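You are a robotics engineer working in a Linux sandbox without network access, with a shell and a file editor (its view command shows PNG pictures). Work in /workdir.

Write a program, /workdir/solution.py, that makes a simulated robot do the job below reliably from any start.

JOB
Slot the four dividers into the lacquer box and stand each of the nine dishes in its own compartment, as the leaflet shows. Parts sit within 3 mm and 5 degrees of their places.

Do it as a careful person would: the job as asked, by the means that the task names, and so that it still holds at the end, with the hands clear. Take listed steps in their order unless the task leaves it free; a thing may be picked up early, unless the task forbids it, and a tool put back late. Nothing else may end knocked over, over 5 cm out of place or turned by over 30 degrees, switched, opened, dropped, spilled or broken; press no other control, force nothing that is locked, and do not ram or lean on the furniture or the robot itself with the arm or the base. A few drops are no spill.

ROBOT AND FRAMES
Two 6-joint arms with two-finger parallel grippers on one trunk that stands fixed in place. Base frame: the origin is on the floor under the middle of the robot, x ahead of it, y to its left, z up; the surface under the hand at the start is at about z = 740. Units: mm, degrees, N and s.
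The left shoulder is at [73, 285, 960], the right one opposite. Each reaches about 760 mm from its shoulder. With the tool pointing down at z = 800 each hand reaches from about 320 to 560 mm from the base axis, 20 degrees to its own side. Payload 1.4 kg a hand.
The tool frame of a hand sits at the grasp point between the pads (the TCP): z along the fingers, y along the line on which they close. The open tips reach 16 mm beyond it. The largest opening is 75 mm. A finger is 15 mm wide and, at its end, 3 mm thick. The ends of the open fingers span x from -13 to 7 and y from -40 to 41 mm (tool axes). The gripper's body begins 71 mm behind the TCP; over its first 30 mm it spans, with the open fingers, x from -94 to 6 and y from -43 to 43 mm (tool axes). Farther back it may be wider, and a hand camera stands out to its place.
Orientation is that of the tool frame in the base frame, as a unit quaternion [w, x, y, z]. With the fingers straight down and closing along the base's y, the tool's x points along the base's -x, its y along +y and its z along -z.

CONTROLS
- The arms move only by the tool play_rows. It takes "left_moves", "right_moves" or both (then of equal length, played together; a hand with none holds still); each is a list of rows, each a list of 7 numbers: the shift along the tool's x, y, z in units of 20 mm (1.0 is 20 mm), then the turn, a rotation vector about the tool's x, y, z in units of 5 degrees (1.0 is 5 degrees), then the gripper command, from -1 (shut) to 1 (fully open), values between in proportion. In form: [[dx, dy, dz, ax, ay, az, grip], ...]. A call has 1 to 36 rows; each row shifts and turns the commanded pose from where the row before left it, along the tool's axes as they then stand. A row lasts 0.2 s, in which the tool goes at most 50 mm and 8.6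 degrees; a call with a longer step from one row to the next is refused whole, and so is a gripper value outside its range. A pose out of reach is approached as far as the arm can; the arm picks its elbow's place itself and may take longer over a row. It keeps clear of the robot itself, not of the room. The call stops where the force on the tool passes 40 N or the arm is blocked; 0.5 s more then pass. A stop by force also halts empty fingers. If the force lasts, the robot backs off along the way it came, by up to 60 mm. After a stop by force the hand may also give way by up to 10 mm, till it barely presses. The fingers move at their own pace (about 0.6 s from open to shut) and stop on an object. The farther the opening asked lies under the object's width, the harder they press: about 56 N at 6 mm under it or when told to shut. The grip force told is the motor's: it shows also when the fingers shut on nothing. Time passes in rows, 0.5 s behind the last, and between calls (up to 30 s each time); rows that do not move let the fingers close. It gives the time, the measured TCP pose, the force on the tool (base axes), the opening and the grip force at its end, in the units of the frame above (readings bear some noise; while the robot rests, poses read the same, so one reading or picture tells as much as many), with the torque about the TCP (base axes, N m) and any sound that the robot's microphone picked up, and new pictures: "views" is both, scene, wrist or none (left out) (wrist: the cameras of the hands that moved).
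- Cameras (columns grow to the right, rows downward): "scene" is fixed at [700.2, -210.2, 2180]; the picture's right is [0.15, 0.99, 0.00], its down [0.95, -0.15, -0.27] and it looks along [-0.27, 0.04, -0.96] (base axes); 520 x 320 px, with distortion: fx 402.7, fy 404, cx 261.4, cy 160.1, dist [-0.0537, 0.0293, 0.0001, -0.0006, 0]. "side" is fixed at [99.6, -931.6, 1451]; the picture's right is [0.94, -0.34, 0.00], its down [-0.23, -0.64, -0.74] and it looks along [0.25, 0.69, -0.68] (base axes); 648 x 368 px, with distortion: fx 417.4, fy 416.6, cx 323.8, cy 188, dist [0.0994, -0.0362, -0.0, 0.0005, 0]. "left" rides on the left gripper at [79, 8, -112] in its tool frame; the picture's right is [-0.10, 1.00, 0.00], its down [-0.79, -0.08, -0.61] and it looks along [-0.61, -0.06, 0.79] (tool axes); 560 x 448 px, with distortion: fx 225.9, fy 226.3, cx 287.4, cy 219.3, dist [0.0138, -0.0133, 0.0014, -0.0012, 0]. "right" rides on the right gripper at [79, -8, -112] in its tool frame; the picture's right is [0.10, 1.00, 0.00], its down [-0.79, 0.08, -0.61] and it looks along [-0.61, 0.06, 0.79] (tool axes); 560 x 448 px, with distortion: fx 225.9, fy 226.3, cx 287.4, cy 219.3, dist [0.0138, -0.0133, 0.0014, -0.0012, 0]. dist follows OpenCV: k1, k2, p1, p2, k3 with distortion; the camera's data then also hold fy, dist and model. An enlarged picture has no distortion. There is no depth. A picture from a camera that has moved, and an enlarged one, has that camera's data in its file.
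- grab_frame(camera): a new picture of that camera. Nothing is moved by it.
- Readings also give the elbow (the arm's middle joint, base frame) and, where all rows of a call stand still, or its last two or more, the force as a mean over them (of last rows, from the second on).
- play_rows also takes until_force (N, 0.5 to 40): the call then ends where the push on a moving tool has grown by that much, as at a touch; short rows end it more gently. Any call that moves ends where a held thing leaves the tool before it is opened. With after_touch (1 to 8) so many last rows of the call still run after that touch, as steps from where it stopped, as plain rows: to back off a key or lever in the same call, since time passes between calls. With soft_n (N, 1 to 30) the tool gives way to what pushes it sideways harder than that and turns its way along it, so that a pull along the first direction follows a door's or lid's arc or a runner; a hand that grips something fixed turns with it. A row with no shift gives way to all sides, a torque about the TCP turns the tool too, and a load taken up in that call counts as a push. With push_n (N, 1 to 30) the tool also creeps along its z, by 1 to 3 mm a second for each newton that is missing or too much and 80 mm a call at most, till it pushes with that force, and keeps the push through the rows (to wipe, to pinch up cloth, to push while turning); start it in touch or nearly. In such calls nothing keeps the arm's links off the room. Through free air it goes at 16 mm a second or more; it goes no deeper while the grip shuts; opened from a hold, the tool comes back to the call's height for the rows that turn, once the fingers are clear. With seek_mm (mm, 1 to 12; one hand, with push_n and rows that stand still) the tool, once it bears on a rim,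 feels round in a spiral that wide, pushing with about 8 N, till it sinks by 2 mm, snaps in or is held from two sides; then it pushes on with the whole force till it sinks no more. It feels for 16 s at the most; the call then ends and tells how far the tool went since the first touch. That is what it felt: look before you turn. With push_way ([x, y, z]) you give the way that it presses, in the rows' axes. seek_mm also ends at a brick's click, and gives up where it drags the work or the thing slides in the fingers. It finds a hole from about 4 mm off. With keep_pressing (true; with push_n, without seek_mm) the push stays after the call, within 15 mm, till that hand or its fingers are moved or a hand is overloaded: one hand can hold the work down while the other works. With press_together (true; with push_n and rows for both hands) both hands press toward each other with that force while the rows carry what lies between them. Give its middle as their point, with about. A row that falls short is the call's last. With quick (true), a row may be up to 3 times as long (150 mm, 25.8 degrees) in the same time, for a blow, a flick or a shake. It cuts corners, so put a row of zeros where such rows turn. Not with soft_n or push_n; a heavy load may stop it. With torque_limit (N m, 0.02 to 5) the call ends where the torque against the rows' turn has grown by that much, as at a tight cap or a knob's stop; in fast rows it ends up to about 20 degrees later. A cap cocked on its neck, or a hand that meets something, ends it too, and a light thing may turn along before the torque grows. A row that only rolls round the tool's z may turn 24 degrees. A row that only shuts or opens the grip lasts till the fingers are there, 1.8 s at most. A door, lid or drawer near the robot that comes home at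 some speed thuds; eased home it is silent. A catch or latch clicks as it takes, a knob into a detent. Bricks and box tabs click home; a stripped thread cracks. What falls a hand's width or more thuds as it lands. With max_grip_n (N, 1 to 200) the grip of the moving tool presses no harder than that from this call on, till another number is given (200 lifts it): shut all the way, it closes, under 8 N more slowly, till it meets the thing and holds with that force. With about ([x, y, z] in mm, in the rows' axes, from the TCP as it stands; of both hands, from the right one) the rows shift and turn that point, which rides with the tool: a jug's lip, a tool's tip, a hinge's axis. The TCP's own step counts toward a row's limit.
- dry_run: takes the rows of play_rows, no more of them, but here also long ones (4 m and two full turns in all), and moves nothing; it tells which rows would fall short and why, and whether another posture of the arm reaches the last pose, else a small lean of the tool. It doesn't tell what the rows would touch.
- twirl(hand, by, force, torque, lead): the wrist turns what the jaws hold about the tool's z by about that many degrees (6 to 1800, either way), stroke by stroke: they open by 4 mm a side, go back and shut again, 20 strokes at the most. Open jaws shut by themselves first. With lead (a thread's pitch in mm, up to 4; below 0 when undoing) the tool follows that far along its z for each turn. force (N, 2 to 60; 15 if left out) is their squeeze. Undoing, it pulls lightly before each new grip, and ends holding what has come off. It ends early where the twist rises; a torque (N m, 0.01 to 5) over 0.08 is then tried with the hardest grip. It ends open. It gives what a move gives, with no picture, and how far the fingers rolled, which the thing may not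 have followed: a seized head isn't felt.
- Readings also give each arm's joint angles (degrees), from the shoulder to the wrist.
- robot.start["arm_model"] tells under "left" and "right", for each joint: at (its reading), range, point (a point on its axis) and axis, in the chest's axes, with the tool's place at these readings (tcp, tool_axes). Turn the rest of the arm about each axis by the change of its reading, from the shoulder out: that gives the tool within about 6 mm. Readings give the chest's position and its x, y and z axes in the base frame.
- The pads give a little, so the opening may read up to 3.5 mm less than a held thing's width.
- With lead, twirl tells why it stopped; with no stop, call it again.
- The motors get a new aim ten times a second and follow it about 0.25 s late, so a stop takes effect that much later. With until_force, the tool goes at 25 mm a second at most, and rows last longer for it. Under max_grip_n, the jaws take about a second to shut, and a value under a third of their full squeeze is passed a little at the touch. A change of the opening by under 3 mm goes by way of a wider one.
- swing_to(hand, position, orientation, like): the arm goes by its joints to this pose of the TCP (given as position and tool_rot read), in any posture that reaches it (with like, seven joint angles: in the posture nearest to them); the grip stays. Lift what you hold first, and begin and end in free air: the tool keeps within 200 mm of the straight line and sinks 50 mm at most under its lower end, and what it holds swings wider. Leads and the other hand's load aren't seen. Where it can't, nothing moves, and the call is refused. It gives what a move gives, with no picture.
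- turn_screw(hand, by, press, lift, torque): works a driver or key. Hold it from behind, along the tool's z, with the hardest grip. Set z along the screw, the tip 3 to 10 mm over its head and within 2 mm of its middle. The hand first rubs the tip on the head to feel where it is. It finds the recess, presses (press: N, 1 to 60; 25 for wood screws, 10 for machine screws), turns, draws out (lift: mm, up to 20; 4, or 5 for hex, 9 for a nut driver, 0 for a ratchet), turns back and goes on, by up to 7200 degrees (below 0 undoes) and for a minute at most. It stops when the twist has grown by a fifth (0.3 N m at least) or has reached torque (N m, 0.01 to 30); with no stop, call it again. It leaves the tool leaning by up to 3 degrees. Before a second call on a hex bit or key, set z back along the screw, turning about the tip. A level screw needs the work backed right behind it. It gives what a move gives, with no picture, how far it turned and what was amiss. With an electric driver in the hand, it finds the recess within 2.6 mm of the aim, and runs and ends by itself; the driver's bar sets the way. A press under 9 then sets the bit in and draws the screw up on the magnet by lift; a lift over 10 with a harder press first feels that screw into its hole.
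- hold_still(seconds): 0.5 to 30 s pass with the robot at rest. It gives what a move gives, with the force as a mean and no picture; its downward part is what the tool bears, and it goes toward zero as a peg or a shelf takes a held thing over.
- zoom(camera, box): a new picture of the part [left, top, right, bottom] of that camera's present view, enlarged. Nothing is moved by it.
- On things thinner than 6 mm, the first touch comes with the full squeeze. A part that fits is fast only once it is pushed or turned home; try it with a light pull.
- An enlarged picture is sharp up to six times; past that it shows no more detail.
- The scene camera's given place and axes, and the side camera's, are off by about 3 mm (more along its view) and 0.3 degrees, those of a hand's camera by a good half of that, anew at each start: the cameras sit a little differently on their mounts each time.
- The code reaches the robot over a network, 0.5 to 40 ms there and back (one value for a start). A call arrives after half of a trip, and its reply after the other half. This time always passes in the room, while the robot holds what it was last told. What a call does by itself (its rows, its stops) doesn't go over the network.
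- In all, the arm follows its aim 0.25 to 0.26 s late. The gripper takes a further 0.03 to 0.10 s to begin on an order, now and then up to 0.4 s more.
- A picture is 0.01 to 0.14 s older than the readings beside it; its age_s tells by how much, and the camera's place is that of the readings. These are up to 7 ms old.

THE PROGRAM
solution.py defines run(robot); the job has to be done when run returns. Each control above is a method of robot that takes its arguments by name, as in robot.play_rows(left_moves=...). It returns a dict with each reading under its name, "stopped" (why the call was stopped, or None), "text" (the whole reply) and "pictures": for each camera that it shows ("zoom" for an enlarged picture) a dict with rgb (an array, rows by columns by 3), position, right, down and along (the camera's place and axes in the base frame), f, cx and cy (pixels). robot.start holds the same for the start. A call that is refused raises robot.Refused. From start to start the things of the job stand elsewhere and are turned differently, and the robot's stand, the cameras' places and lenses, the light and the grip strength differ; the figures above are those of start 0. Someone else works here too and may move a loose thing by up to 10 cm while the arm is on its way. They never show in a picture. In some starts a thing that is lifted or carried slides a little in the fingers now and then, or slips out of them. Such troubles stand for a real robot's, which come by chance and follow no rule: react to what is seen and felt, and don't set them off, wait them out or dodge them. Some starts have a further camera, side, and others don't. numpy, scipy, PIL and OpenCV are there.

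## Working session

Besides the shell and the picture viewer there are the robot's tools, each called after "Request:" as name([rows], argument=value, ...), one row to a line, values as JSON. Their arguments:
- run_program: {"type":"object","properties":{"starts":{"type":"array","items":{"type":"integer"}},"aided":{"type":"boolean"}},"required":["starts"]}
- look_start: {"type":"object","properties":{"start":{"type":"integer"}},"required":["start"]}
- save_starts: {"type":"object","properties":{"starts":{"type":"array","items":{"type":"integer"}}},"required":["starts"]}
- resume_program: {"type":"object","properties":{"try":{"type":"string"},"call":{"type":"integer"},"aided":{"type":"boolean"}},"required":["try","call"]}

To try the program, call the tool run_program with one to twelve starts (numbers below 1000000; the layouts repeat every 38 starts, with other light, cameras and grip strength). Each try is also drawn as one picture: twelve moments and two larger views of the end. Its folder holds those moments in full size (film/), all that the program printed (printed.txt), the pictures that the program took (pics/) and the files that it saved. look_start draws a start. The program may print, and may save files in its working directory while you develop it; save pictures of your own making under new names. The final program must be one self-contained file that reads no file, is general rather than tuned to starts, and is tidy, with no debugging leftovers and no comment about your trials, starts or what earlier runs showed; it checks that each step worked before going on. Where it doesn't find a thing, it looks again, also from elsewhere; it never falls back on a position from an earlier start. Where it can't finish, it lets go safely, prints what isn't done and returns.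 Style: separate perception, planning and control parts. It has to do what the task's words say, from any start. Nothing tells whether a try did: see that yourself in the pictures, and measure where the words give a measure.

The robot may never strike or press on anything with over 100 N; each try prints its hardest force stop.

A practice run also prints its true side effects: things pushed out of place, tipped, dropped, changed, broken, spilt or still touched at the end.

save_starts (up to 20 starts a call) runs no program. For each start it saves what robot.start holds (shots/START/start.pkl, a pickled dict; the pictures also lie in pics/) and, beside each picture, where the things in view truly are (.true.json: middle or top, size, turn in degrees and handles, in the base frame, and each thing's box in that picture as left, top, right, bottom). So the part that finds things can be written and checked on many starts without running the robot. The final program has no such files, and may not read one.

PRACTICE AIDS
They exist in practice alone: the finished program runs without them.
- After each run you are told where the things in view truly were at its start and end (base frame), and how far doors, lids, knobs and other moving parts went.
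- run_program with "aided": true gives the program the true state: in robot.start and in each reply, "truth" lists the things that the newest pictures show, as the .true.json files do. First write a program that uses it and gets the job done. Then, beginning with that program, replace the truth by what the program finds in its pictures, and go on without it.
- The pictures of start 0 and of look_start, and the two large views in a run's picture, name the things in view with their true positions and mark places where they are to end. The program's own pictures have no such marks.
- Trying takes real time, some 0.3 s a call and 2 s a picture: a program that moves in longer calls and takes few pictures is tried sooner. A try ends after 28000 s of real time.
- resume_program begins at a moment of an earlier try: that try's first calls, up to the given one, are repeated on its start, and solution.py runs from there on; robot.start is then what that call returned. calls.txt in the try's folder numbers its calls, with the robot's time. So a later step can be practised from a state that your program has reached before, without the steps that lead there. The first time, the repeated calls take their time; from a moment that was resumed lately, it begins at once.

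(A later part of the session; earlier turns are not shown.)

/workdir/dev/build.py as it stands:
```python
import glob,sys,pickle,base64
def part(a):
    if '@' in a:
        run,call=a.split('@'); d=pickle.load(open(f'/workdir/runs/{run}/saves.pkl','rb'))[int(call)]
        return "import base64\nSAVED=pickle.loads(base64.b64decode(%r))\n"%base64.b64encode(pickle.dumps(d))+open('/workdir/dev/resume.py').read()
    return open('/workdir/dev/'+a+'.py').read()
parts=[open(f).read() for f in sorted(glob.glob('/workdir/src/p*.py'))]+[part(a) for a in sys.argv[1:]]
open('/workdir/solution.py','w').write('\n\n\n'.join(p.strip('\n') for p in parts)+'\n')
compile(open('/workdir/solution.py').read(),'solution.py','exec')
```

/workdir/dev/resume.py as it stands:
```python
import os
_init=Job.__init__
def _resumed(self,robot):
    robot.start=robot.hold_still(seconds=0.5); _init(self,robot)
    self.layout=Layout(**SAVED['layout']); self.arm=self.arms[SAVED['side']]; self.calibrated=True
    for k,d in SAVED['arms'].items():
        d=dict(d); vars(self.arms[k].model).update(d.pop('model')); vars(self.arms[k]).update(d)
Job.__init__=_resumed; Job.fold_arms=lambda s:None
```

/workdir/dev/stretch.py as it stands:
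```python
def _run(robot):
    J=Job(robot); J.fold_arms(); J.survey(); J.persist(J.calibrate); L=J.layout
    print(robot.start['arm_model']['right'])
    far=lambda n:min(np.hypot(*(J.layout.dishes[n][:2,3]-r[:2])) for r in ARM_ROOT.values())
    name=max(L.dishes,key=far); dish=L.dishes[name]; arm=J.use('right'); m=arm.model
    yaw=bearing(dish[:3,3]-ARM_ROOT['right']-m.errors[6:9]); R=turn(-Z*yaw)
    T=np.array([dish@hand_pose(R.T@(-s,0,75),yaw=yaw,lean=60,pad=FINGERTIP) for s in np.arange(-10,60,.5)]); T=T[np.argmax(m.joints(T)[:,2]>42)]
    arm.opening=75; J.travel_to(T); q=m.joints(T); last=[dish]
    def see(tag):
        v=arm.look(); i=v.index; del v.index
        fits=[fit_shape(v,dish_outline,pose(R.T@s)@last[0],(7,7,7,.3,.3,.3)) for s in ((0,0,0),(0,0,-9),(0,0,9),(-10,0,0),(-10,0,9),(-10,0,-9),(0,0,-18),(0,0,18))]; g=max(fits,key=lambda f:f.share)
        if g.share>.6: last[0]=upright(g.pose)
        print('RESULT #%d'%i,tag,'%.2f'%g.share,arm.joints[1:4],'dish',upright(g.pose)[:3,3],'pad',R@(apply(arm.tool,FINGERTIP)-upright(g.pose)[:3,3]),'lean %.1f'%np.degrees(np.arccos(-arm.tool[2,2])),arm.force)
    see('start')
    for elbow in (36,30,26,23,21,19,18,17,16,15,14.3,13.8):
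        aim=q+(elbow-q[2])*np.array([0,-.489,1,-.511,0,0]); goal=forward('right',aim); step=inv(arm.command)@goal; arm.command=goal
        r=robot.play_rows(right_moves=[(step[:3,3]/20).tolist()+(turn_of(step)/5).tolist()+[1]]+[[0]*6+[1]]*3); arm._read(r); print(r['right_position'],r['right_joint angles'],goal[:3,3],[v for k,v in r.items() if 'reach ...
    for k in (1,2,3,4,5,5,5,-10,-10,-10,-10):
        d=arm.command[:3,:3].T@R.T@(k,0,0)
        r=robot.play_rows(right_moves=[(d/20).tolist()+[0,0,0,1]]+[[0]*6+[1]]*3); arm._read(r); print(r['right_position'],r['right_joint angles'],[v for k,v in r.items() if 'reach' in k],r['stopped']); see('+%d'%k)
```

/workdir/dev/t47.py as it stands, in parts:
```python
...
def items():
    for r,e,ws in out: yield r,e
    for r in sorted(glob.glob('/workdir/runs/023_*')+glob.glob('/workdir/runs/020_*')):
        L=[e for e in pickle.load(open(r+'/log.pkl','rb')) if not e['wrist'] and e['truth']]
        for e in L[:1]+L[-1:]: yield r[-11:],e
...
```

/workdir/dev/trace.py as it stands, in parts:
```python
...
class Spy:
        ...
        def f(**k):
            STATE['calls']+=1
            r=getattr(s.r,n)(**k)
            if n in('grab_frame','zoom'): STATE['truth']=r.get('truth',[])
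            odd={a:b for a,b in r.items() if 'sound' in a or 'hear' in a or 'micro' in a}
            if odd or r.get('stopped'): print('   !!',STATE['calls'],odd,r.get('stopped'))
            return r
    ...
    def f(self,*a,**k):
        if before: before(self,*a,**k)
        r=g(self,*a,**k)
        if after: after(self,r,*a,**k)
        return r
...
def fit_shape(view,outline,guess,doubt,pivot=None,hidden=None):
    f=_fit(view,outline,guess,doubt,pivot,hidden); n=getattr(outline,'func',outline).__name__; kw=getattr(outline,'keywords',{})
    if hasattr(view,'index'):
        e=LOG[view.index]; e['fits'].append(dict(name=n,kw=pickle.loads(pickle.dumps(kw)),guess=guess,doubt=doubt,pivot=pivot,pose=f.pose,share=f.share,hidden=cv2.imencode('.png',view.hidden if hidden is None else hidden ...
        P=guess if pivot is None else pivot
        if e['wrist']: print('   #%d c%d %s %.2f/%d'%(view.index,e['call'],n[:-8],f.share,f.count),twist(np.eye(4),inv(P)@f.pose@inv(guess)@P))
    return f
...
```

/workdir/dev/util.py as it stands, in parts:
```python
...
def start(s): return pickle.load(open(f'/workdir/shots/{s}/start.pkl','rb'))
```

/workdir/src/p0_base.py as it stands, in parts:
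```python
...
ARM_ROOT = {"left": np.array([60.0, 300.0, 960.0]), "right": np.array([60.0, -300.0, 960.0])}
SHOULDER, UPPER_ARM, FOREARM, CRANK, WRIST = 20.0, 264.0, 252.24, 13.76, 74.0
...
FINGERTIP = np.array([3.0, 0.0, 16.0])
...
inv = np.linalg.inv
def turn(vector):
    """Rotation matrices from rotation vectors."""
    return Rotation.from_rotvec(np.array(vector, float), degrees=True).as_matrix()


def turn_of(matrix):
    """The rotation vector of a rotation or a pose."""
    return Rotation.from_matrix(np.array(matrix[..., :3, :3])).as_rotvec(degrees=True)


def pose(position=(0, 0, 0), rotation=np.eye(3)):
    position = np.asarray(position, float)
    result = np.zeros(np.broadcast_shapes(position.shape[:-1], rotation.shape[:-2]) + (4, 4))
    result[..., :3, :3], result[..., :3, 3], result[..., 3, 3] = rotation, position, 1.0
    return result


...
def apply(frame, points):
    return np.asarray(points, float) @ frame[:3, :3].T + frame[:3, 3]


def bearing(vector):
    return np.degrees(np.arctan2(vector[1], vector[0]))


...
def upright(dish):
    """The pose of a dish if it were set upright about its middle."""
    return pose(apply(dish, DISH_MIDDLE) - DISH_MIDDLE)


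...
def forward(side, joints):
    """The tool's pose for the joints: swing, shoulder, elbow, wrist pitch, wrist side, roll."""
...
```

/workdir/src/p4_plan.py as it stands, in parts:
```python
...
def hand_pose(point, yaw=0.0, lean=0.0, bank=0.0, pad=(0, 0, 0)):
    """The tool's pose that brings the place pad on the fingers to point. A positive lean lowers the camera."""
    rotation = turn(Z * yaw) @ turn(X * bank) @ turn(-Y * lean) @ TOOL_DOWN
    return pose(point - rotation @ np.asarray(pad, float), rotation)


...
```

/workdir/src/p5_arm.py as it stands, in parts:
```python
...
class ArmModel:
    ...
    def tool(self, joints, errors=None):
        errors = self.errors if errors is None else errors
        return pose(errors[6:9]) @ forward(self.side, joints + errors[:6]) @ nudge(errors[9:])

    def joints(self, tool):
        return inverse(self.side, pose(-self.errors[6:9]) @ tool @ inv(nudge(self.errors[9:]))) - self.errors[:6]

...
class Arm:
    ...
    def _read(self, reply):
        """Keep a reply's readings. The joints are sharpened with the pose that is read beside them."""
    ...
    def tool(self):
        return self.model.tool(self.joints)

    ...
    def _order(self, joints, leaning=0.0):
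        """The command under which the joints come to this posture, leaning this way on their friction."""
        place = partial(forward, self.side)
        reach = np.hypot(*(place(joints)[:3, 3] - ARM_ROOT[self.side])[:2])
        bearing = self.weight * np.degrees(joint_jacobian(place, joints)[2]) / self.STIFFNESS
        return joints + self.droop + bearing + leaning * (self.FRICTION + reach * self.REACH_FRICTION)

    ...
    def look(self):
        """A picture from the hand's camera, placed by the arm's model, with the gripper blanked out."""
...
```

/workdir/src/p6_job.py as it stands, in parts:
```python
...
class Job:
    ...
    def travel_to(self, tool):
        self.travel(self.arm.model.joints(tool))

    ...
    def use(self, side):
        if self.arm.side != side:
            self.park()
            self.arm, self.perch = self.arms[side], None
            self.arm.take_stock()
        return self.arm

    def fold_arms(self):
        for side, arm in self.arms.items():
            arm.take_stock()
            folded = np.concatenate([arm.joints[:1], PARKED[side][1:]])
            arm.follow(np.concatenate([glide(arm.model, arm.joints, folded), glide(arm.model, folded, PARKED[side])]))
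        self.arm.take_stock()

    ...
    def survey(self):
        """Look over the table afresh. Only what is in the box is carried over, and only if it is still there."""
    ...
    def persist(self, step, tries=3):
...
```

Request:
run_program(starts=[72], aided=true)

```text
start 72: the program ran to its end; ended at 170 s after 113 calls; force stops 0; side effects: none; picture: runs/037_start72/film.png
truly, at the start (base frame, mm): lacquer box middle [506.0, -43.0, 755.0], turned 97.0 degrees; plain divider middle [515.0, 260.0, 755.0], turned 0.0 degrees; black divider middle [515.0, 310.0, 755.0], turned 0.0 degrees; plain divider middle [515.0, 160.0, 755.0], turned 0.0 degrees; black divider middle [515.0, 210.0, 755.0], turned 0.0 degrees; black bean dish middle [501.0, -520.0, 760.0], turned 141.0 degrees; egg roll dish middle [615.0, -296.0, 764.0], turned -40.0 degrees; kelp roll dish middle [520.0, -376.0, 764.0], turned 115.0 degrees; fish cake dish middle [753.0, -517.0, 760.0], turned -84.0 degrees; prawn dish middle [330.0, -236.0, 762.0], turned -156.0 degrees; chestnut dish middle [716.0, -403.0, 760.0], turned 166.0 degrees; lotus root dish middle [362.0, -489.0, 760.0], turned 17.0 degrees; salmon roe dish middle [515.0, -243.0, 764.0], turned 169.0 degrees; carrot dish middle [330.0, -367.0, 762.0], turned 117.0 degrees; divider tray middle [515.0, 235.0, 746.0], turned -90.0 degrees; serving tray middle [515.0, -325.0, 746.0], turned -90.0 degrees
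truly, at the end (base frame, mm): lacquer box middle [506.0, -43.0, 755.0], turned 97.0 degrees; plain divider middle [515.0, 260.0, 755.0], turned 0.0 degrees; black divider middle [515.0, 310.0, 755.0], turned 0.0 degrees; plain divider middle [515.0, 160.0, 755.0], turned 0.0 degrees; black divider middle [515.0, 210.0, 755.0], turned 0.0 degrees; black bean dish middle [501.0, -520.0, 760.0], turned 141.0 degrees; egg roll dish middle [615.0, -296.0, 764.0], turned -40.0 degrees; kelp roll dish middle [520.0, -376.0, 764.0], turned 115.0 degrees; fish cake dish middle [753.0, -517.0, 760.0], turned -84.0 degrees; prawn dish middle [330.0, -236.0, 762.0], turned -156.0 degrees; chestnut dish middle [716.0, -403.0, 760.0], turned 166.0 degrees; lotus root dish middle [362.0, -489.0, 760.0], turned 17.0 degrees; salmon roe dish middle [515.0, -243.0, 764.0], turned 169.0 degrees; carrot dish middle [330.0, -367.0, 762.0], turned 117.0 degrees; serving tray middle [515.0, -325.0, 746.0], turned -90.0 degrees; lacquer box leaflet middle [799.0, -58.0, 873.0], turned -88.0 degrees
```

```bash
cd /workdir; sed -n '/^CAL right/,$p' runs/037_start72/printed.txt | cut -c1-260 | head -70;  grep -o "'range': \[[^]]*\]" runs/037_start72/printed.txt | tr '\n' ' '
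```

```text
CAL right 8 [  0.48   0.8   -1.09  -3.79  -0.71  -1.14 -25.13  -2.94   2.19  -0.2    0.49   0.02  -0.13   0.03   0.01]
CAL left 8 [ 0.19  0.14  0.3   0.85  0.7  -2.16 -1.44 -0.05 -1.68  0.82 -0.51 -0.27  0.05  0.01  0.06]
{'at': [-44.88, 3.86, 0.0, 99.19, 76.52, 90.69, -44.47], 'range': [[-148.0, 173.0], [-88.0, 118.0], [0.0, 0.0], [2.0, 175.0], [-88.0, 88.0], [2.0, 178.0], [-118.0, 118.0]], 'point': [[60.0, -300.0, -40.9], [74.2, -314.1, 0.0], [74.2, -314.1, 0.0], [86.8, -326.
RESULT #18 start 0.89 [73.33 42.43  8.32] dish [ 748.48 -518.84  740.29] pad [-25.98   5.22  74.26] lean 60.0 [-4.3  0.4  0.8]
[733.7, -502.7, 827.2] [-16.9, 75.4, 0.0, 35.8, 11.6, 89.0, -1.6] [ 730.4  -502.75  814.91] [] None
RESULT #19 36 0.88 [75.37 35.8  11.62] dish [ 750.7  -517.89  739.8 ] pad [-18.39   5.13  90.12] lean 61.3 [ 2.3 -0.7  1.1]
[736.0, -503.5, 821.3] [-16.9, 78.7, 0.0, 29.8, 15.2, 89.1, -1.6] [ 734.71 -504.06  815.1 ] [] None
RESULT #20 30 0.92 [78.69 29.78 15.18] dish [ 753.03 -518.72  740.35] pad [-18.93   5.14  83.42] lean 60.4 [ 3.3 -0.3  0.1]
[736.9, -503.6, 819.3] [-16.9, 80.1, 0.0, 27.2, 16.6, 89.1, -1.6] [ 736.85 -504.71  815.2 ] [] None
RESULT #21 26 0.90 [80.1 27.2 16.6] dish [ 754.9  -519.08  740.65] pad [-20.1    5.06  80.99] lean 60.2 [ 3.4 -0.9  0.4]
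[735.3, -503.3, 811.1] [-16.9, 82.0, 0.0, 24.5, 18.3, 89.1, -1.6] [ 738.06 -505.07  815.25] [] None
RESULT #22 23 0.91 [82.01 24.52 18.32] dish [ 757.28 -519.98  740.95] pad [-24.06   5.14  72.03] lean 59.2 [ 3.8 -2.  -0.4]
[734.0, -503.3, 800.3] [-16.9, 84.4, 0.0, 21.5, 20.0, 89.1, -1.6] [ 738.68 -505.26  815.27] [] None
RESULT #23 21 0.93 [84.38 21.48 19.98] dish [ 761.51 -521.7   740.87] pad [-30.3    5.29  60.91] lean 58.2 [ 3.2 -1.  -1.5]
[735.3, -503.5, 801.3] [-16.9, 85.8, 0.0, 18.4, 21.4, 89.1, -1.6] [ 739.14 -505.4   815.29] [] None
RESULT #24 19 0.92 [85.82 18.41 21.4 ] dish [ 761.99 -521.68  741.32] pad [-29.56   5.3   61.6 ] lean 58.4 [ 2.3 -1.  -1.5]
[735.3, -503.5, 801.4] [-16.9, 85.8, 0.0, 18.5, 21.4, 89.1, -1.6] [ 739.32 -505.46  815.3 ] [] None
RESULT #25 18 0.91 [85.78 18.48 21.38] dish [ 762.14 -521.71  741.27] pad [-29.76   5.28  61.68] lean 58.4 [ 2.1 -1.6 -1.4]
[735.3, -503.5, 801.4] [-16.9, 85.8, 0.0, 18.5, 21.4, 89.1, -1.6] [ 739.46 -505.5   815.3 ] [] None
RESULT #26 17 0.94 [85.78 18.48 21.38] dish [ 762.24 -521.76  741.23] pad [-29.86   5.3   61.71] lean 58.4 [ 1.9 -0.8 -1.4]
[735.4, -503.0, 801.6] [-16.9, 85.5, 0.0, 19.2, 21.0, 89.1, -1.6] [ 739.57 -505.53  815.3 ] [] None
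RESULT #27 16 0.91 [85.45 19.17 20.99] dish [ 762.07 -521.26  740.9 ] pad [-29.54   5.31  62.17] lean 58.4 [ 0.1  0.7 -0.7]
[739.8, -504.7, 814.6] [-16.9, 84.8, 0.0, 18.6, 20.5, 89.1, -1.6] [ 739.63 -505.55  815.3 ] [] None
RESULT #28 15 0.90 [84.82 18.61 20.51] dish [ 759.04 -520.7   740.79] pad [-21.72   5.26  76.1 ] lean 60.1 [-1.9 -0.1  1.1]
[739.8, -504.7, 814.8] [-16.9, 84.8, 0.0, 18.6, 20.6, 89.1, -1.6] [ 739.66 -505.56  815.3 ] [] None
RESULT #29 14.3 0.89 [84.8  18.59 20.59] dish [ 758.87 -520.63  740.72] pad [-21.65   5.24  76.36] lean 60.1 [-1.6  0.7 -0.3]
[739.9, -504.7, 815.0] [-16.9, 84.8, 0.0, 18.6, 20.6, 89.1, -1.6] [ 739.66 -505.56  815.3 ] [] None
RESULT #30 13.8 0.89 [84.79 18.58 20.58] dish [ 758.77 -520.62  740.81] pad [-21.48   5.28  76.48] lean 60.1 [-1.9  0.  -0.6]
[740.0, -504.7, 815.1] [-16.9, 84.8, 0.0, 18.5, 20.6, 89.1, -1.6] [] None
RESULT #31 +1 0.89 [84.82 18.51 20.59] dish [ 758.68 -520.59  740.78] pad [-21.28   5.31  76.66] lean 60.1 [-1.8  0.4  0.9]
[745.0, -506.1, 831.9] [-16.9, 84.0, 0.0, 17.8, 20.2, 89.1, -1.6] [] None
RESULT #32 +2 0.94 [83.99 17.78 20.18] dish [ 763.61 -521.7   762.57] pad [-21.15   5.16  72.48] lean 62.1 [-4.2  0.2  1.2]
[742.5, -505.2, 823.7] [-16.9, 84.9, 0.0, 17.2, 20.9, 89.1, -1.6] ['row 1 (row 1: the arm is stretched; short by 5.0 mm and 0.0 degrees)'] None
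RESULT #33 +3 0.93 [84.86 17.19 20.91] dish [ 758.1  -519.81  765.08] pad [-17.83   4.99  61.19] lean 61.1 [-2.7  0.6  0.9]
[742.7, -505.3, 825.6] [-16.9, 85.0, 0.0, 16.6, 21.4, 89.1, -1.6] ['row 1 (row 1: the arm is stretched; short by 4.0 mm and 0.0 degrees)'] None
RESULT #34 +4 0.89 [84.96 16.57 21.38] dish [ 743.05 -515.35  737.7 ] pad [-2.06  4.93 90.53] lean 61.1 [-2.   1.1  0.6]
[742.7, -505.3, 825.7] [-16.9, 85.0, 0.0, 16.5, 21.4, 89.1, -1.6] ['row 1 (row 1: the arm is stretched; short by 6.0 mm and 0.0 degrees)'] None
RESULT #35 +5 0.89 [84.99 16.5  21.4 ] dish [ 742.91 -515.34  737.92] pad [-1.85  4.96 90.45] lean 61.2 [-2.   0.4  0.8]
[742.7, -505.3, 825.7] [-16.9, 85.0, 0.0, 16.5, 21.4, 89.1, -1.6] ['row 1 (row 1: the arm is stretched; short by 5.0 mm and 0.0 degrees)'] None
RESULT #36 +5 0.89 [84.99 16.5  21.4 ] dish [ 742.85 -515.28  737.83] pad [-1.78  4.92 90.55] lean 61.2 [-2.1  0.9  1. ]
[742.8, -505.3, 825.8] [-16.9, 85.0, 0.0, 16.5, 21.4, 89.1, -1.6] ['row 1 (row 1: the arm is stretched; short by 5.0 mm and 0.0 degrees)'] None
RESULT #37 +5 0.92 [84.98 16.49 21.4 ] dish [ 742.7  -515.33  738.  ] pad [-1.6   5.   90.48] lean 61.2 [-1.5  0.   0.6]
[726.4, -500.7, 799.1] [-16.9, 77.4, 0.0, 36.1, 12.1, 89.1, -1.4] [] None
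RESULT #38 +-10 0.93 [77.41 36.11 12.11] dish [ 751.41 -518.71  740.47] pad [-27.08   5.53  60.24] lean 58.4 [-1.2 -0.1 -2.4]
[716.8, -497.1, 800.8] [-16.8, 71.9, 0.0, 47.1, 6.1, 89.2, -1.4] [] None
RESULT #39 +-10 0.93 [71.95 47.11  6.09] dish [ 749.63 -517.4   740.19] pad [-35.02   5.44  62.66] lean 58.9 [-1.3  0.7 -0.7]
[710.6, -495.1, 804.0] [-16.8, 69.1, 0.0, 52.4, 3.3, 89.2, -1.4] [] None
RESULT #40 +-10 0.92 [69.1 52.4  3.3] dish [ 748.08 -516.97  740.52] pad [-39.6    5.56  65.56] lean 59.2 [ 5.1  0.3 -1.2]
[701.7, -492.8, 804.8] [-16.8, 66.2, 0.0, 58.0, 0.5, 89.2, -1.4] [] None
RESULT #41 +-10 0.94 [66.23 58.04  0.53] dish [ 747.78 -517.5   740.22] pad [-48.22   5.82  66.71] lean 59.3 [ 4.2 -1.4 -1. ]
                                                                                                                                                                                                                                                                    
'range': [[-148.0, 173.0] 
```

```bash
cd /workdir/dev; tail -22 ../runs/037_start72/calls.txt | cut -c1-120 | head -12; python3 - <<'E'
s=open('stretch.py').read(); i=s.index("    for elbow in (36")
s=s[:i].replace("    print(robot.start['arm_model']['right'])\n","").replace("(-s,0,75)","(-s,0,85)").replace("m.joints(T)[:,2]>42","m.joints(T)[:,2]>48").replace("(0,0,-18),(0,0,18))","(0,0,-18),(0,0,18),(-20,0,0),(-20,0,-12),(-10,0,-24),(12,0,0))")+'''    arm.command=forward('right',arm._order(q)) if False else arm.command
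    def go(aims,over,tag):
        rows=[]
        for aim in aims:
            goal=forward('right',aim); along=turn(Z*aim[0])@turn(Y*(aim[1]+1.3))@Z
            step=inv(arm.command)@pose(along*over)@goal; arm.command=goal
            rows.append((step[:3,3]/20).tolist()+(turn_of(step)/5).tolist()+[1])
        r=robot.play_rows(right_moves=rows); arm._read(r); print(r['t'],r['right_position'],goal[:3,3],aim[1:4],[v for k,v in r.items() if 'reach' in k],r['stopped']); see(tag)
    aim=q+(16.5-q[2])*np.array([0,-.489,1,-.511,0,0])
    go([aim],10,'lock10'); go([aim],10,'again'); go([aim],20,'20'); go([aim],40,'40'); go([aim]*3,8,'3x8')
    for k in (1,1,1,1,-1,-1,-2):
        aim=aim+k*np.array([0,1,0,-1,0,0]); go([aim],10,'down%d'%k)
    go([aim+(30-16.5)*np.array([0,-.489,1,-.511,0,0]),q,q,q],0,'back')
'''
open('stretch.py','w').write(s)
E
cd ..; python3 dev/build.py trace stretch
```

```text
92 156.2 s play_rows
93 156.2 s grab_frame
94 157.8 s play_rows
95 157.9 s grab_frame
96 158.9 s play_rows
97 158.9 s grab_frame
98 159.9 s play_rows
99 160.0 s grab_frame
100 160.9 s play_rows
101 160.9 s grab_frame
102 161.9 s play_rows
103 161.9 s grab_frame
```

Request:
run_program(starts=[72,120], aided=true)

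```text
start 72: the program ran to its end; ended at 150 s after 93 calls; force stops 0; side effects: none; picture: runs/038_start72/film.png
truly, at the start (base frame, mm): lacquer box middle [506.0, -43.0, 755.0], turned 97.0 degrees; plain divider middle [515.0, 260.0, 755.0], turned 0.0 degrees; black divider middle [515.0, 310.0, 755.0], turned 0.0 degrees; plain divider middle [515.0, 160.0, 755.0], turned 0.0 degrees; black divider middle [515.0, 210.0, 755.0], turned 0.0 degrees; black bean dish middle [501.0, -520.0, 760.0], turned 141.0 degrees; egg roll dish middle [615.0, -296.0, 764.0], turned -40.0 degrees; kelp roll dish middle [520.0, -376.0, 764.0], turned 115.0 degrees; fish cake dish middle [753.0, -517.0, 760.0], turned -84.0 degrees; prawn dish middle [330.0, -236.0, 762.0], turned -156.0 degrees; chestnut dish middle [716.0, -403.0, 760.0], turned 166.0 degrees; lotus root dish middle [362.0, -489.0, 760.0], turned 17.0 degrees; salmon roe dish middle [515.0, -243.0, 764.0], turned 169.0 degrees; carrot dish middle [330.0, -367.0, 762.0], turned 117.0 degrees; divider tray middle [515.0, 235.0, 746.0], turned -90.0 degrees; serving tray middle [515.0, -325.0, 746.0], turned -90.0 degrees
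truly, at the end (base frame, mm): lacquer box middle [506.0, -43.0, 755.0], turned 97.0 degrees; plain divider middle [515.0, 260.0, 755.0], turned 0.0 degrees; black divider middle [515.0, 310.0, 755.0], turned 0.0 degrees; plain divider middle [515.0, 160.0, 755.0], turned 0.0 degrees; black divider middle [515.0, 210.0, 755.0], turned 0.0 degrees; black bean dish middle [501.0, -520.0, 760.0], turned 141.0 degrees; egg roll dish middle [615.0, -296.0, 764.0], turned -40.0 degrees; kelp roll dish middle [520.0, -376.0, 764.0], turned 115.0 degrees; fish cake dish middle [753.0, -517.0, 760.0], turned -84.0 degrees; prawn dish middle [330.0, -236.0, 762.0], turned -156.0 degrees; chestnut dish middle [716.0, -403.0, 760.0], turned 166.0 degrees; lotus root dish middle [362.0, -489.0, 760.0], turned 17.0 degrees; salmon roe dish middle [515.0, -243.0, 764.0], turned 169.0 degrees; carrot dish middle [330.0, -367.0, 762.0], turned 117.0 degrees; serving tray middle [515.0, -325.0, 746.0], turned -90.0 degrees

start 120: the program ran to its end; ended at 156 s after 93 calls; force stops 0; side effects: none; picture: runs/038_start120/film.png
truly, at the start (base frame, mm): lacquer box middle [415.0, -40.0, 755.0], turned -94.0 degrees; plain divider middle [465.0, 268.0, 755.0], turned 2.0 degrees; black divider middle [463.0, 318.0, 755.0], turned 2.0 degrees; plain divider middle [469.0, 168.0, 755.0], turned 2.0 degrees; black divider middle [467.0, 218.0, 755.0], turned 2.0 degrees; black bean dish middle [370.0, -228.0, 764.0], turned -57.0 degrees; egg roll dish middle [522.0, -230.0, 764.0], turned 175.0 degrees; kelp roll dish middle [466.0, -554.0, 760.0], turned -168.0 degrees; fish cake dish middle [390.0, -520.0, 760.0], turned -80.0 degrees; prawn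 dish middle [562.0, -348.0, 764.0], turned 174.0 degrees; chestnut dish middle [448.0, -333.0, 764.0], turned -20.0 degrees; lotus root dish middle [661.0, -533.0, 760.0], turned 26.0 degrees; salmon roe dish middle [366.0, -332.0, 764.0], turned 49.0 degrees; carrot dish middle [779.0, -320.0, 760.0], turned -56.0 degrees; divider tray middle [466.0, 243.0, 746.0], turned -88.0 degrees; serving tray middle [465.0, -325.0, 746.0], turned -90.0 degrees
truly, at the end (base frame, mm): lacquer box middle [415.0, -40.0, 755.0], turned -94.0 degrees; plain divider middle [465.0, 268.0, 755.0], turned 2.0 degrees; black divider middle [463.0, 318.0, 755.0], turned 2.0 degrees; plain divider middle [469.0, 168.0, 755.0], turned 2.0 degrees; black divider middle [467.0, 218.0, 755.0], turned 2.0 degrees; black bean dish middle [370.0, -228.0, 764.0], turned -57.0 degrees; egg roll dish middle [522.0, -230.0, 764.0], turned 175.0 degrees; kelp roll dish middle [466.0, -554.0, 760.0], turned -168.0 degrees; fish cake dish middle [390.0, -520.0, 760.0], turned -80.0 degrees; prawn dish middle [562.0, -348.0, 764.0], turned 174.0 degrees; chestnut dish middle [448.0, -333.0, 764.0], turned -20.0 degrees; lotus root dish middle [661.0, -533.0, 760.0], turned 26.0 degrees; salmon roe dish middle [366.0, -332.0, 764.0], turned 49.0 degrees; carrot dish middle [779.0, -320.0, 760.0], turned -56.0 degrees; lacquer box leaflet middle [746.0, -28.0, 873.0], turned -90.0 degrees; serving tray middle [465.0, -325.0, 746.0], turned -90.0 degrees
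```

```bash
cd /workdir; for s in 72 120; do sed -n '/^RESULT/,$p' runs/038_start$s/printed.txt | sed 's/the arm is stretched; //g; s/ and 0.0 degrees//g'| cut -c1-200 | head -30; done
```

```text
RESULT #18 start 0.91 [69.15 48.28  6.89] dish [ 750.48 -516.2   740.01] pad [-34.43   3.45  84.5 ] lean 59.8 [ 0.3  0.  -0.2]
136.7 [741.8, -506.5, 839.0] [ 738.27 -506.9   826.36] [84.5  16.5  23.09] ['row 1 (row 1: short by 10.0 mm)'] None
RESULT #19 lock10 0.93 [83.95 15.63 23.22] dish [ 734.17 -509.68  725.68] pad [  8.62   2.27 115.9 ] lean 61.3 [-2.1  0.   1.2]
137.8 [729.0, -503.3, 796.2] [ 738.27 -506.9   826.36] [84.5  16.5  23.09] ['row 1 (row 1: short by 10.0 mm)'] None
RESULT #20 again 0.86 [87.44 14.93 25.32] dish [ 720.73 -506.7   703.16] pad [ 9.3   2.62 93.57] lean 56.4 [ 0.6  0.  -2.9]
139.2 [735.5, -505.3, 813.5] [ 738.27 -506.9   826.36] [84.5  16.5  23.09] ['row 1 (row 1: short by 19.0 mm)'] None
RESULT #21 20 0.57 [86.33 14.81 24.2 ] dish [ 740.88 -512.91  704.23] pad [ -4.97   2.87 110.79] lean 58.7 [ 0.8  0.  -2.8]
140.2 [734.3, -504.9, 810.3] [ 738.27 -506.9   826.36] [84.5  16.5  23.09] ['row 1 (row 1: short by 39.0 mm)'] None
RESULT #22 40 0.39 [86.3 15.3 24.2] dish [ 747.16 -514.76  711.54] pad [-12.82   2.89 100.03] lean 58.3 [ 1.3 -1.1 -2.5]
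141.2 [734.3, -504.9, 810.4] [ 738.27 -506.9   826.36] [84.5  16.5  23.09] ['row 1 (row 1: short by 9.0 mm)'] None
RESULT #23 3x8 0.43 [86.29 15.3  24.2 ] dish [ 751.43 -515.86  709.29] pad [-17.21   2.81 102.36] lean 58.3 [ 0.7  0.  -0.9]
142.3 [738.3, -506.2, 820.3] [ 738.82 -507.07  817.37] [85.5  16.5  22.09] ['row 1 (row 1: short by 14.0 mm)'] None
RESULT #24 down1 0.35 [84.98 16.78 22.48] dish [ 750.97 -515.54  717.19] pad [-12.41   2.51 105.  ] lean 59.8 [-0.1  0.5  0.1]
143.2 [741.4, -506.9, 831.3] [ 739.22 -507.19  808.37] [86.5  16.5  21.09] ['row 1 (row 1: short by 12.0 mm)'] None
RESULT #25 down1 0.64 [84.01 17.11 21.91] dish [ 742.32 -513.29  712.49] pad [ -0.43   3.03 121.21] lean 61.1 [-2.3  0.3 -0.3]
144.1 [742.2, -508.3, 834.1] [ 739.47 -507.27  799.37] [87.5  16.5  20.09] ['row 1 (row 1: short by 13.0 mm)'] None
RESULT #26 down1 0.86 [84.23 16.33 22.02] dish [ 746.94 -515.65  746.65] pad [-4.28  2.81 90.09] lean 61.5 [-1.9  0.2  1.7]
145.1 [745.1, -508.4, 839.5] [ 739.57 -507.3   790.36] [88.5  16.5  19.09] ['row 1 (row 1: short by 12.0 mm)'] None
RESULT #27 down1 0.89 [84.1  16.1  21.39] dish [ 746.66 -514.46  754.76] pad [-1.02  2.66 87.74] lean 62.5 [-2.3  0.4  1.1]
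146.2 [740.8, -507.2, 829.8] [ 739.47 -507.27  799.37] [87.5  16.5  20.09] ['row 1 (row 1: short by 13.0 mm)'] None
RESULT #28 down-1 0.93 [84.68 15.99 22.51] dish [ 737.17 -511.79  736.62] pad [ 4.67  2.6  95.47] lean 60.9 [-1.4  0.5  0.8]
147.4 [740.8, -507.1, 832.2] [ 739.22 -507.19  808.37] [86.5  16.5  21.09] ['row 1 (row 1: short by 13.0 mm)'] None
RESULT #29 down-1 0.93 [84.63 15.52 23.01] dish [ 736.78 -511.6   736.74] pad [ 4.96  2.62 97.87] lean 60.9 [-1.1  0.7  1.9]
148.5 [742.4, -507.6, 838.1] [ 738.27 -506.9   826.36] [84.5  16.5  23.09] ['row 1 (row 1: short by 18.0 mm)'] None
RESULT #30 down-2 0.91 [84.11 15.7  22.7 ] dish [ 736.89 -511.59  739.15] pad [  6.43   2.61 101.63] lean 61.6 [-1.7 -0.5  1.2]
150.1 [716.3, -499.8, 818.0] [ 716.13 -500.12  824.88] [68.92 48.36  6.81] [] None
RESULT #31 back 0.88 [69.93 47.61  6.99] dish [ 741.8  -514.34  730.71] pad [-25.07   3.4   89.31] lean 59.6 [ 6.1 -1.8 -1.5]
                                                                                                                                                                                                        
RESULT #18 start 0.93 [69.24 48.72  5.7 ] dish [ 781.47 -314.33  742.44] pad [-25.89  -0.14  79.56] lean 59.5 [-1.7  1.  -0.7]
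142.4 [772.0, -319.7, 833.3] [ 771.73 -320.3   828.14] [84.62 16.5  22.01] ['row 1 (row 1: short by 10.0 mm)'] None
RESULT #19 lock10 0.94 [83.57 17.69 21.6 ] dish [ 763.61 -312.38  721.67] pad [ 17.34  -1.25 112.  ] lean 60.3 [-1.6 -0.3  0.4]
143.5 [771.0, -319.4, 821.1] [ 771.73 -320.3   828.14] [84.62 16.5  22.01] ['row 1 (row 1: short by 10.0 mm)'] None
RESULT #20 again 0.92 [86.13 14.72 22.71] dish [ 758.5  -311.85  708.67] pad [ 21.45  -1.6  112.68] lean 59.6 [ 0.8 -0.8 -0.9]
144.7 [770.8, -320.7, 821.7] [ 771.73 -320.3   828.14] [84.62 16.5  22.01] ['row 1 (row 1: short by 20.0 mm)'] None
RESULT #21 20 0.40 [85.3  16.31 21.91] dish [ 783.88 -315.63  718.94] pad [ -4.07   0.33 102.93] lean 59.6 [-1.2 -1.2 -0.1]
145.6 [774.3, -319.6, 837.5] [ 771.73 -320.3   828.14] [84.62 16.5  22.01] ['row 1 (row 1: short by 40.0 mm)'] None
RESULT #22 40 0.62 [83.89 16.7  21.41] dish [ 772.03 -312.87  714.75] pad [ 11.39  -0.92 123.47] lean 61.1 [-1.6 -0.4  0.9]
146.4 [774.3, -319.6, 837.5] [ 771.73 -320.3   828.14] [84.62 16.5  22.01] ['row 1 (row 1: short by 8.0 mm)'] None
RESULT #23 3x8 0.98 [83.89 16.7  21.41] dish [ 776.49 -312.66  741.02] pad [ 6.95 -1.23 97.21] lean 61.1 [-1.9  0.3  1.6]
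147.3 [777.1, -320.0, 841.6] [ 772.29 -320.31  819.15] [85.62 16.5  21.01] ['row 1 (row 1: short by 12.0 mm)'] None
RESULT #24 down1 0.92 [84.3  15.61 21.12] dish [ 778.62 -312.95  747.78] pad [ 7.55 -1.26 94.93] lean 62.1 [-1.6  0.5  1.9]
148.4 [773.3, -319.9, 832.7] [ 772.69 -320.33  810.15] [86.62 16.5  20.01] ['row 1 (row 1: short by 13.0 mm)'] None
RESULT #25 down1 0.92 [84.48 16.18 21.89] dish [ 785.66 -313.33  771.52] pad [-3.51 -1.08 61.73] lean 60.6 [-1.7  0.7  1.2]
149.5 [774.0, -319.7, 832.3] [ 772.93 -320.33  801.14] [87.62 16.5  19.01] ['row 1 (row 1: short by 13.0 mm)'] None
RESULT #26 down1 0.96 [84.7 16.  21.6] dish [ 768.99 -312.35  743.17] pad [14.   -1.41 89.79] lean 60.8 [-1.1  0.1  2. ]
150.6 [776.9, -321.1, 836.6] [ 773.01 -320.33  792.14] [88.62 16.5  18.01] ['row 1 (row 1: short by 13.0 mm)'] None
RESULT #27 down1 0.97 [85.07 14.98 21.29] dish [ 770.54 -313.77  744.24] pad [15.15 -1.42 93.34] lean 61.8 [-0.7  0.5  2.1]
151.7 [773.9, -319.8, 832.2] [ 772.93 -320.33  801.14] [87.62 16.5  19.01] ['row 1 (row 1: short by 13.0 mm)'] None
RESULT #28 down-1 0.98 [85.08 15.19 22.1 ] dish [ 767.81 -312.38  740.38] pad [15.03 -1.44 92.42] lean 60.8 [-0.4 -0.5  1.3]
152.8 [776.1, -319.6, 841.5] [ 772.69 -320.33  810.15] [86.62 16.5  20.01] ['row 1 (row 1: short by 13.0 mm)'] None
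RESULT #29 down-1 0.98 [84.48 15.   21.92] dish [ 766.68 -312.13  739.25] pad [ 18.42  -1.47 103.19] lean 61.7 [-1.  -1.1  1.8]
153.9 [774.4, -319.5, 839.0] [ 771.73 -320.3   828.14] [84.62 16.5  22.01] ['row 1 (row 1: short by 19.0 mm)'] None
RESULT #30 down-2 0.98 [84.52 15.02 22.52] dish [ 767.11 -312.19  740.3 ] pad [16.18 -1.37 99.46] lean 61.1 [-1.2 -0.1  0.6]
155.5 [747.4, -319.4, 816.5] [ 748.65 -319.68  826.72] [69.07 48.32  5.75] [] None
RESULT #31 back 0.88 [70.68 46.48  7.39] dish [ 761.02 -313.18  715.39] pad [ -4.92  -0.79 100.82] lean 58.6 [ 7.4  0.9 -0.6]
                                                                                                                                                                                                        
```

```bash
cd /workdir/dev; cat > stretch.py <<'E'
def _run(robot):
    J=Job(robot); J.fold_arms(); J.survey(); J.arms={'right':J.arms['right']}; J.persist(J.calibrate); L=J.layout
    far=lambda n:min(np.hypot(*(J.layout.dishes[n][:2,3]-r[:2])) for r in ARM_ROOT.values())
    name=max(L.dishes,key=far); dish=L.dishes[name]; arm=J.use('right'); m=arm.model
    yaw=bearing(dish[:3,3]-ARM_ROOT['right']-m.errors[6:9]); R=turn(-Z*yaw)
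    T=np.array([dish@hand_pose(R.T@(-s,0,75),yaw=yaw,lean=58,pad=FINGERTIP) for s in np.arange(-30,80,.5)]); T=T[np.argmax(m.joints(T)[:,2]>48)]
    arm.opening=75; J.travel_to(T); q=m.joints(T)
    def see(tag):
        v=arm.look(); i=v.index; del v.index
        fits=[fit_shape(v,dish_outline,pose(R.T@(a,0,b))@dish,(7,7,7,.3,.3,.3)) for a in (-16,-8,0,8) for b in (-10,0,10,20)]; g=max(fits,key=lambda f:f.share*f.count)
        print('RESULT #%d'%i,tag,'%.2f/%d'%(g.share,g.count),arm.joints[1:4],'dish',upright(g.pose)[:3,3],'pad',R@(apply(arm.tool,FINGERTIP)-upright(g.pose)[:3,3]),'lean %.1f'%np.degrees(np.arccos(-arm.tool[2,2])),arm.force)
    see('start')
    def go(aims,over,tag):
        rows=[]
        for aim in aims:
            goal=forward('right',aim); along=turn(Z*aim[0])@turn(Y*aim[1])@Z; goal=pose(along*over)@goal
            step=inv(arm.command)@goal; arm.command=goal
            rows.append((step[:3,3]/20).tolist()+(turn_of(step)/5).tolist()+[1])
        r=robot.play_rows(right_moves=rows); arm._read(r); see('%s %s %s'%(tag,aim[1:4],[v for k,v in r.items() if 'reach' in k] or r['stopped'] or ''))
    aim=q+(CRANK-q[2])*np.array([0,-.489,1,-.511,0,0])
    go([aim]*12,2.5,'lock'); go([aim]*12,2.5,'again'); go([aim]*12,2.5,'again'); go([aim]*24,2.5,'again'); go([aim]*36,2.5,'again')
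    for k in (1,1,1,1,-1,-1,-2):
        aim=aim+k*np.array([0,1,0,-1,0,0]); go([aim]*4,2.5,'down%d'%k)
    go([aim+(30-CRANK)*np.array([0,-.489,1,-.511,0,0]),q,q,q],0,'back')
E
cd ..; python3 dev/build.py trace stretch
```

```text
(no output)
```

Request:
run_program(starts=[120], aided=true)

```text
start 120: the program ran to its end; ended at 128 s after 74 calls; force stops 0; side effects: none; picture: runs/039_start120/film.png
truly, at the start (base frame, mm): lacquer box middle [415.0, -40.0, 755.0], turned -94.0 degrees; plain divider middle [465.0, 268.0, 755.0], turned 2.0 degrees; black divider middle [463.0, 318.0, 755.0], turned 2.0 degrees; plain divider middle [469.0, 168.0, 755.0], turned 2.0 degrees; black divider middle [467.0, 218.0, 755.0], turned 2.0 degrees; black bean dish middle [370.0, -228.0, 764.0], turned -57.0 degrees; egg roll dish middle [522.0, -230.0, 764.0], turned 175.0 degrees; kelp roll dish middle [466.0, -554.0, 760.0], turned -168.0 degrees; fish cake dish middle [390.0, -520.0, 760.0], turned -80.0 degrees; prawn dish middle [562.0, -348.0, 764.0], turned 174.0 degrees; chestnut dish middle [448.0, -333.0, 764.0], turned -20.0 degrees; lotus root dish middle [661.0, -533.0, 760.0], turned 26.0 degrees; salmon roe dish middle [366.0, -332.0, 764.0], turned 49.0 degrees; carrot dish middle [779.0, -320.0, 760.0], turned -56.0 degrees; divider tray middle [466.0, 243.0, 746.0], turned -88.0 degrees; serving tray middle [465.0, -325.0, 746.0], turned -90.0 degrees
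truly, at the end (base frame, mm): lacquer box middle [415.0, -40.0, 755.0], turned -94.0 degrees; plain divider middle [465.0, 268.0, 755.0], turned 2.0 degrees; black divider middle [463.0, 318.0, 755.0], turned 2.0 degrees; plain divider middle [469.0, 168.0, 755.0], turned 2.0 degrees; black divider middle [467.0, 218.0, 755.0], turned 2.0 degrees; black bean dish middle [370.0, -228.0, 764.0], turned -57.0 degrees; egg roll dish middle [522.0, -230.0, 764.0], turned 175.0 degrees; kelp roll dish middle [466.0, -554.0, 760.0], turned -168.0 degrees; fish cake dish middle [390.0, -520.0, 760.0], turned -80.0 degrees; prawn dish middle [562.0, -348.0, 764.0], turned 174.0 degrees; chestnut dish middle [448.0, -333.0, 764.0], turned -20.0 degrees; lotus root dish middle [661.0, -533.0, 760.0], turned 26.0 degrees; salmon roe dish middle [366.0, -332.0, 764.0], turned 49.0 degrees; carrot dish middle [779.0, -320.0, 760.0], turned -56.0 degrees; serving tray middle [465.0, -325.0, 746.0], turned -90.0 degrees; lacquer box leaflet middle [746.0, -28.0, 873.0], turned -90.0 degrees
```

```bash
cd /workdir; for s in 120; do sed -n '/^RESULT/,$p' runs/039_start$s/printed.txt | sed 's/the arm is stretched; //g; s/ and 0.0 degrees//g'| cut -c1-220 | head -15; done
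```

```text
RESULT #10 start 0.96/160 [69.52 48.8   7.4 ] dish [ 780.09 -315.48  742.26] pad [-31.93   3.23  69.63] lean 57.4 [ 0.9 -0.3 -0.8]
RESULT #11 lock [86.3  13.76 25.05]  0.79/159 [86.37 16.18 23.99] dish [ 764.29 -315.32  712.87] pad [ 5.73  2.59 89.45] lean 56.6 [ 1.6 -0.4 -1.1]
RESULT #12 again [86.3  13.76 25.05]  0.96/160 [86.31 16.7  23.99] dish [ 785.36 -316.09  742.68] pad [-16.8    2.9   56.36] lean 56.1 [ 2.4 -0.9 -0.4]
RESULT #13 again [86.3  13.76 25.05]  0.96/160 [86.3  16.7  23.99] dish [ 785.43 -316.04  742.55] pad [-16.86   2.93  56.57] lean 56.1 [ 0.5 -0.4 -1.8]
RESULT #14 again [86.3  13.76 25.05]  0.96/160 [86.21 16.8  23.99] dish [ 785.27 -316.05  742.67] pad [-16.74   2.95  56.78] lean 56.1 [ 2.   0.2 -1.9]
RESULT #15 again [86.3  13.76 25.05]  0.94/160 [86.13 16.92 23.92] dish [ 785.41 -316.33  742.59] pad [-16.8    3.05  57.24] lean 56.1 [ 1.7 -1.5 -2.2]
RESULT #16 down1 [87.3  13.76 24.05]  0.97/160 [85.53 18.32 21.41] dish [ 787.26 -315.96  745.48] pad [-13.55   2.96  59.23] lean 57.9 [-1.6 -0.2  0.6]
RESULT #17 down1 [88.3  13.76 23.05]  0.93/159 [86.09 17.39 21.1 ] dish [ 783.39 -315.92  751.62] pad [-7.43  2.77 54.38] lean 58.5 [-2.6 -0.4  1.4]
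RESULT #18 down1 [89.3  13.76 22.05]  0.92/158 [87.32 16.41 20.41] dish [ 773.05 -315.87  743.59] pad [ 4.56  2.67 57.2 ] lean 59.0 [-2.2  0.2  2.4]
RESULT #19 down1 [90.3  13.76 21.05]  0.52/157 [91.08 15.59 21.5 ] dish [ 792.82 -311.98  732.57] pad [-27.61  -1.71  24.63] lean 54.9 [ 0.5 -0.6 -0.5]
RESULT #20 down-1 [89.3  13.76 22.05]  0.90/158 [87.72 18.42 19.82] dish [ 785.91 -316.5   736.54] pad [-13.94   3.12  45.67] lean 57.2 [ 2.  -0.3 -1.3]
RESULT #21 down-1 [88.3  13.76 23.05]  0.94/159 [85.91 18.22 20.32] dish [ 784.62 -316.5   741.75] pad [-8.34  2.9  62.7 ] lean 58.7 [-3.6 -0.2  0.1]
RESULT #22 down-2 [86.3  13.76 25.05]  0.97/160 [85.41 17.52 23.52] dish [ 788.43 -316.62  742.64] pad [-18.45   3.12  62.74] lean 56.7 [ 2.1  0.  -0.3]
RESULT #23 back [69.55 48.03  7.53]  0.49/158 [67.77 50.2   5.6 ] dish [ 773.57 -310.51  772.76] pad [-21.36  -2.92  55.43] lean 59.5 [-9.  -0.1  1.6]
                                                                                                                                                                                                                            
```

```bash
cd /workdir/dev; python3 - <<'E'
s=open('stretch.py').read(); i=s.index("    go([aim]*12,2.5,'lock')")
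s=s[:i].replace('(-s,0,75)','(-s,0,85)').replace("for a in (-16,-8,0,8) for b in (-10,0,10,20)","for a in (-18,-10,-2,6) for b in (-20,-10,0,10,20)")+'''    D=np.array([0,1,0,-1,0,0])
    def swing(aim,tag):
        goal=forward('right',aim); like=np.insert(aim*[1,1,1,1,-1,-1]+[0,0,0,0,90,0],2,0)
        try:
            r=robot.swing_to(hand='right',position=goal[:3,3].tolist(),orientation=np.roll(Rotation.from_matrix(goal[:3,:3]).as_quat(),1).tolist(),like=like.tolist()); arm._read(r); arm.command=goal
        except robot.Refused as e: print('RESULT refused',e)
        see('%s %s'%(tag,aim[1:4]))
    aim=q+(14.2-q[2])*np.array([0,-.489,1,-.511,0,0])
    swing(aim,'swing'); go([aim]*6,0,'stay')
    for k in (1,1,1,1,-2,-2):
        aim=aim+k*D; go([aim]*4,0,'down%d'%k)
    swing(aim+2*D,'swing'); swing(aim+3*D,'swing'); swing(aim,'swing')
    go([aim+(30-CRANK)*np.array([0,-.489,1,-.511,0,0]),q,q,q],0,'back')
    low=aim+[0,-6,0,19,0,0]
    go(list(np.linspace(q,low,6))+[low]*3,0,'low')
    for k in (.25,.5,.75,1,1.2): go([low+k*(aim-low)]*4,0,'lean')
'''
open('stretch.py','w').write(s)
E
cd ..; python3 dev/build.py trace stretch
```

```text
(no output)
```

Request:
run_program(starts=[120], aided=true)

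```text
start 120: the program ran to its end; ended at 125 s after 84 calls; force stops 0; side effects: none; picture: runs/040_start120/film.png
truly, at the start (base frame, mm): lacquer box middle [415.0, -40.0, 755.0], turned -94.0 degrees; plain divider middle [465.0, 268.0, 755.0], turned 2.0 degrees; black divider middle [463.0, 318.0, 755.0], turned 2.0 degrees; plain divider middle [469.0, 168.0, 755.0], turned 2.0 degrees; black divider middle [467.0, 218.0, 755.0], turned 2.0 degrees; black bean dish middle [370.0, -228.0, 764.0], turned -57.0 degrees; egg roll dish middle [522.0, -230.0, 764.0], turned 175.0 degrees; kelp roll dish middle [466.0, -554.0, 760.0], turned -168.0 degrees; fish cake dish middle [390.0, -520.0, 760.0], turned -80.0 degrees; prawn dish middle [562.0, -348.0, 764.0], turned 174.0 degrees; chestnut dish middle [448.0, -333.0, 764.0], turned -20.0 degrees; lotus root dish middle [661.0, -533.0, 760.0], turned 26.0 degrees; salmon roe dish middle [366.0, -332.0, 764.0], turned 49.0 degrees; carrot dish middle [779.0, -320.0, 760.0], turned -56.0 degrees; divider tray middle [466.0, 243.0, 746.0], turned -88.0 degrees; serving tray middle [465.0, -325.0, 746.0], turned -90.0 degrees
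truly, at the end (base frame, mm): lacquer box middle [415.0, -40.0, 755.0], turned -94.0 degrees; plain divider middle [465.0, 268.0, 755.0], turned 2.0 degrees; black divider middle [463.0, 318.0, 755.0], turned 2.0 degrees; plain divider middle [469.0, 168.0, 755.0], turned 2.0 degrees; black divider middle [467.0, 218.0, 755.0], turned 2.0 degrees; black bean dish middle [370.0, -228.0, 764.0], turned -57.0 degrees; egg roll dish middle [522.0, -230.0, 764.0], turned 175.0 degrees; kelp roll dish middle [466.0, -554.0, 760.0], turned -168.0 degrees; fish cake dish middle [390.0, -520.0, 760.0], turned -80.0 degrees; prawn dish middle [562.0, -348.0, 764.0], turned 174.0 degrees; chestnut dish middle [448.0, -333.0, 764.0], turned -20.0 degrees; lotus root dish middle [661.0, -533.0, 760.0], turned 26.0 degrees; salmon roe dish middle [366.0, -332.0, 764.0], turned 49.0 degrees; carrot dish middle [779.0, -320.0, 760.0], turned -56.0 degrees; lacquer box leaflet middle [746.0, -28.0, 873.0], turned -90.0 degrees; serving tray middle [465.0, -325.0, 746.0], turned -90.0 degrees
```

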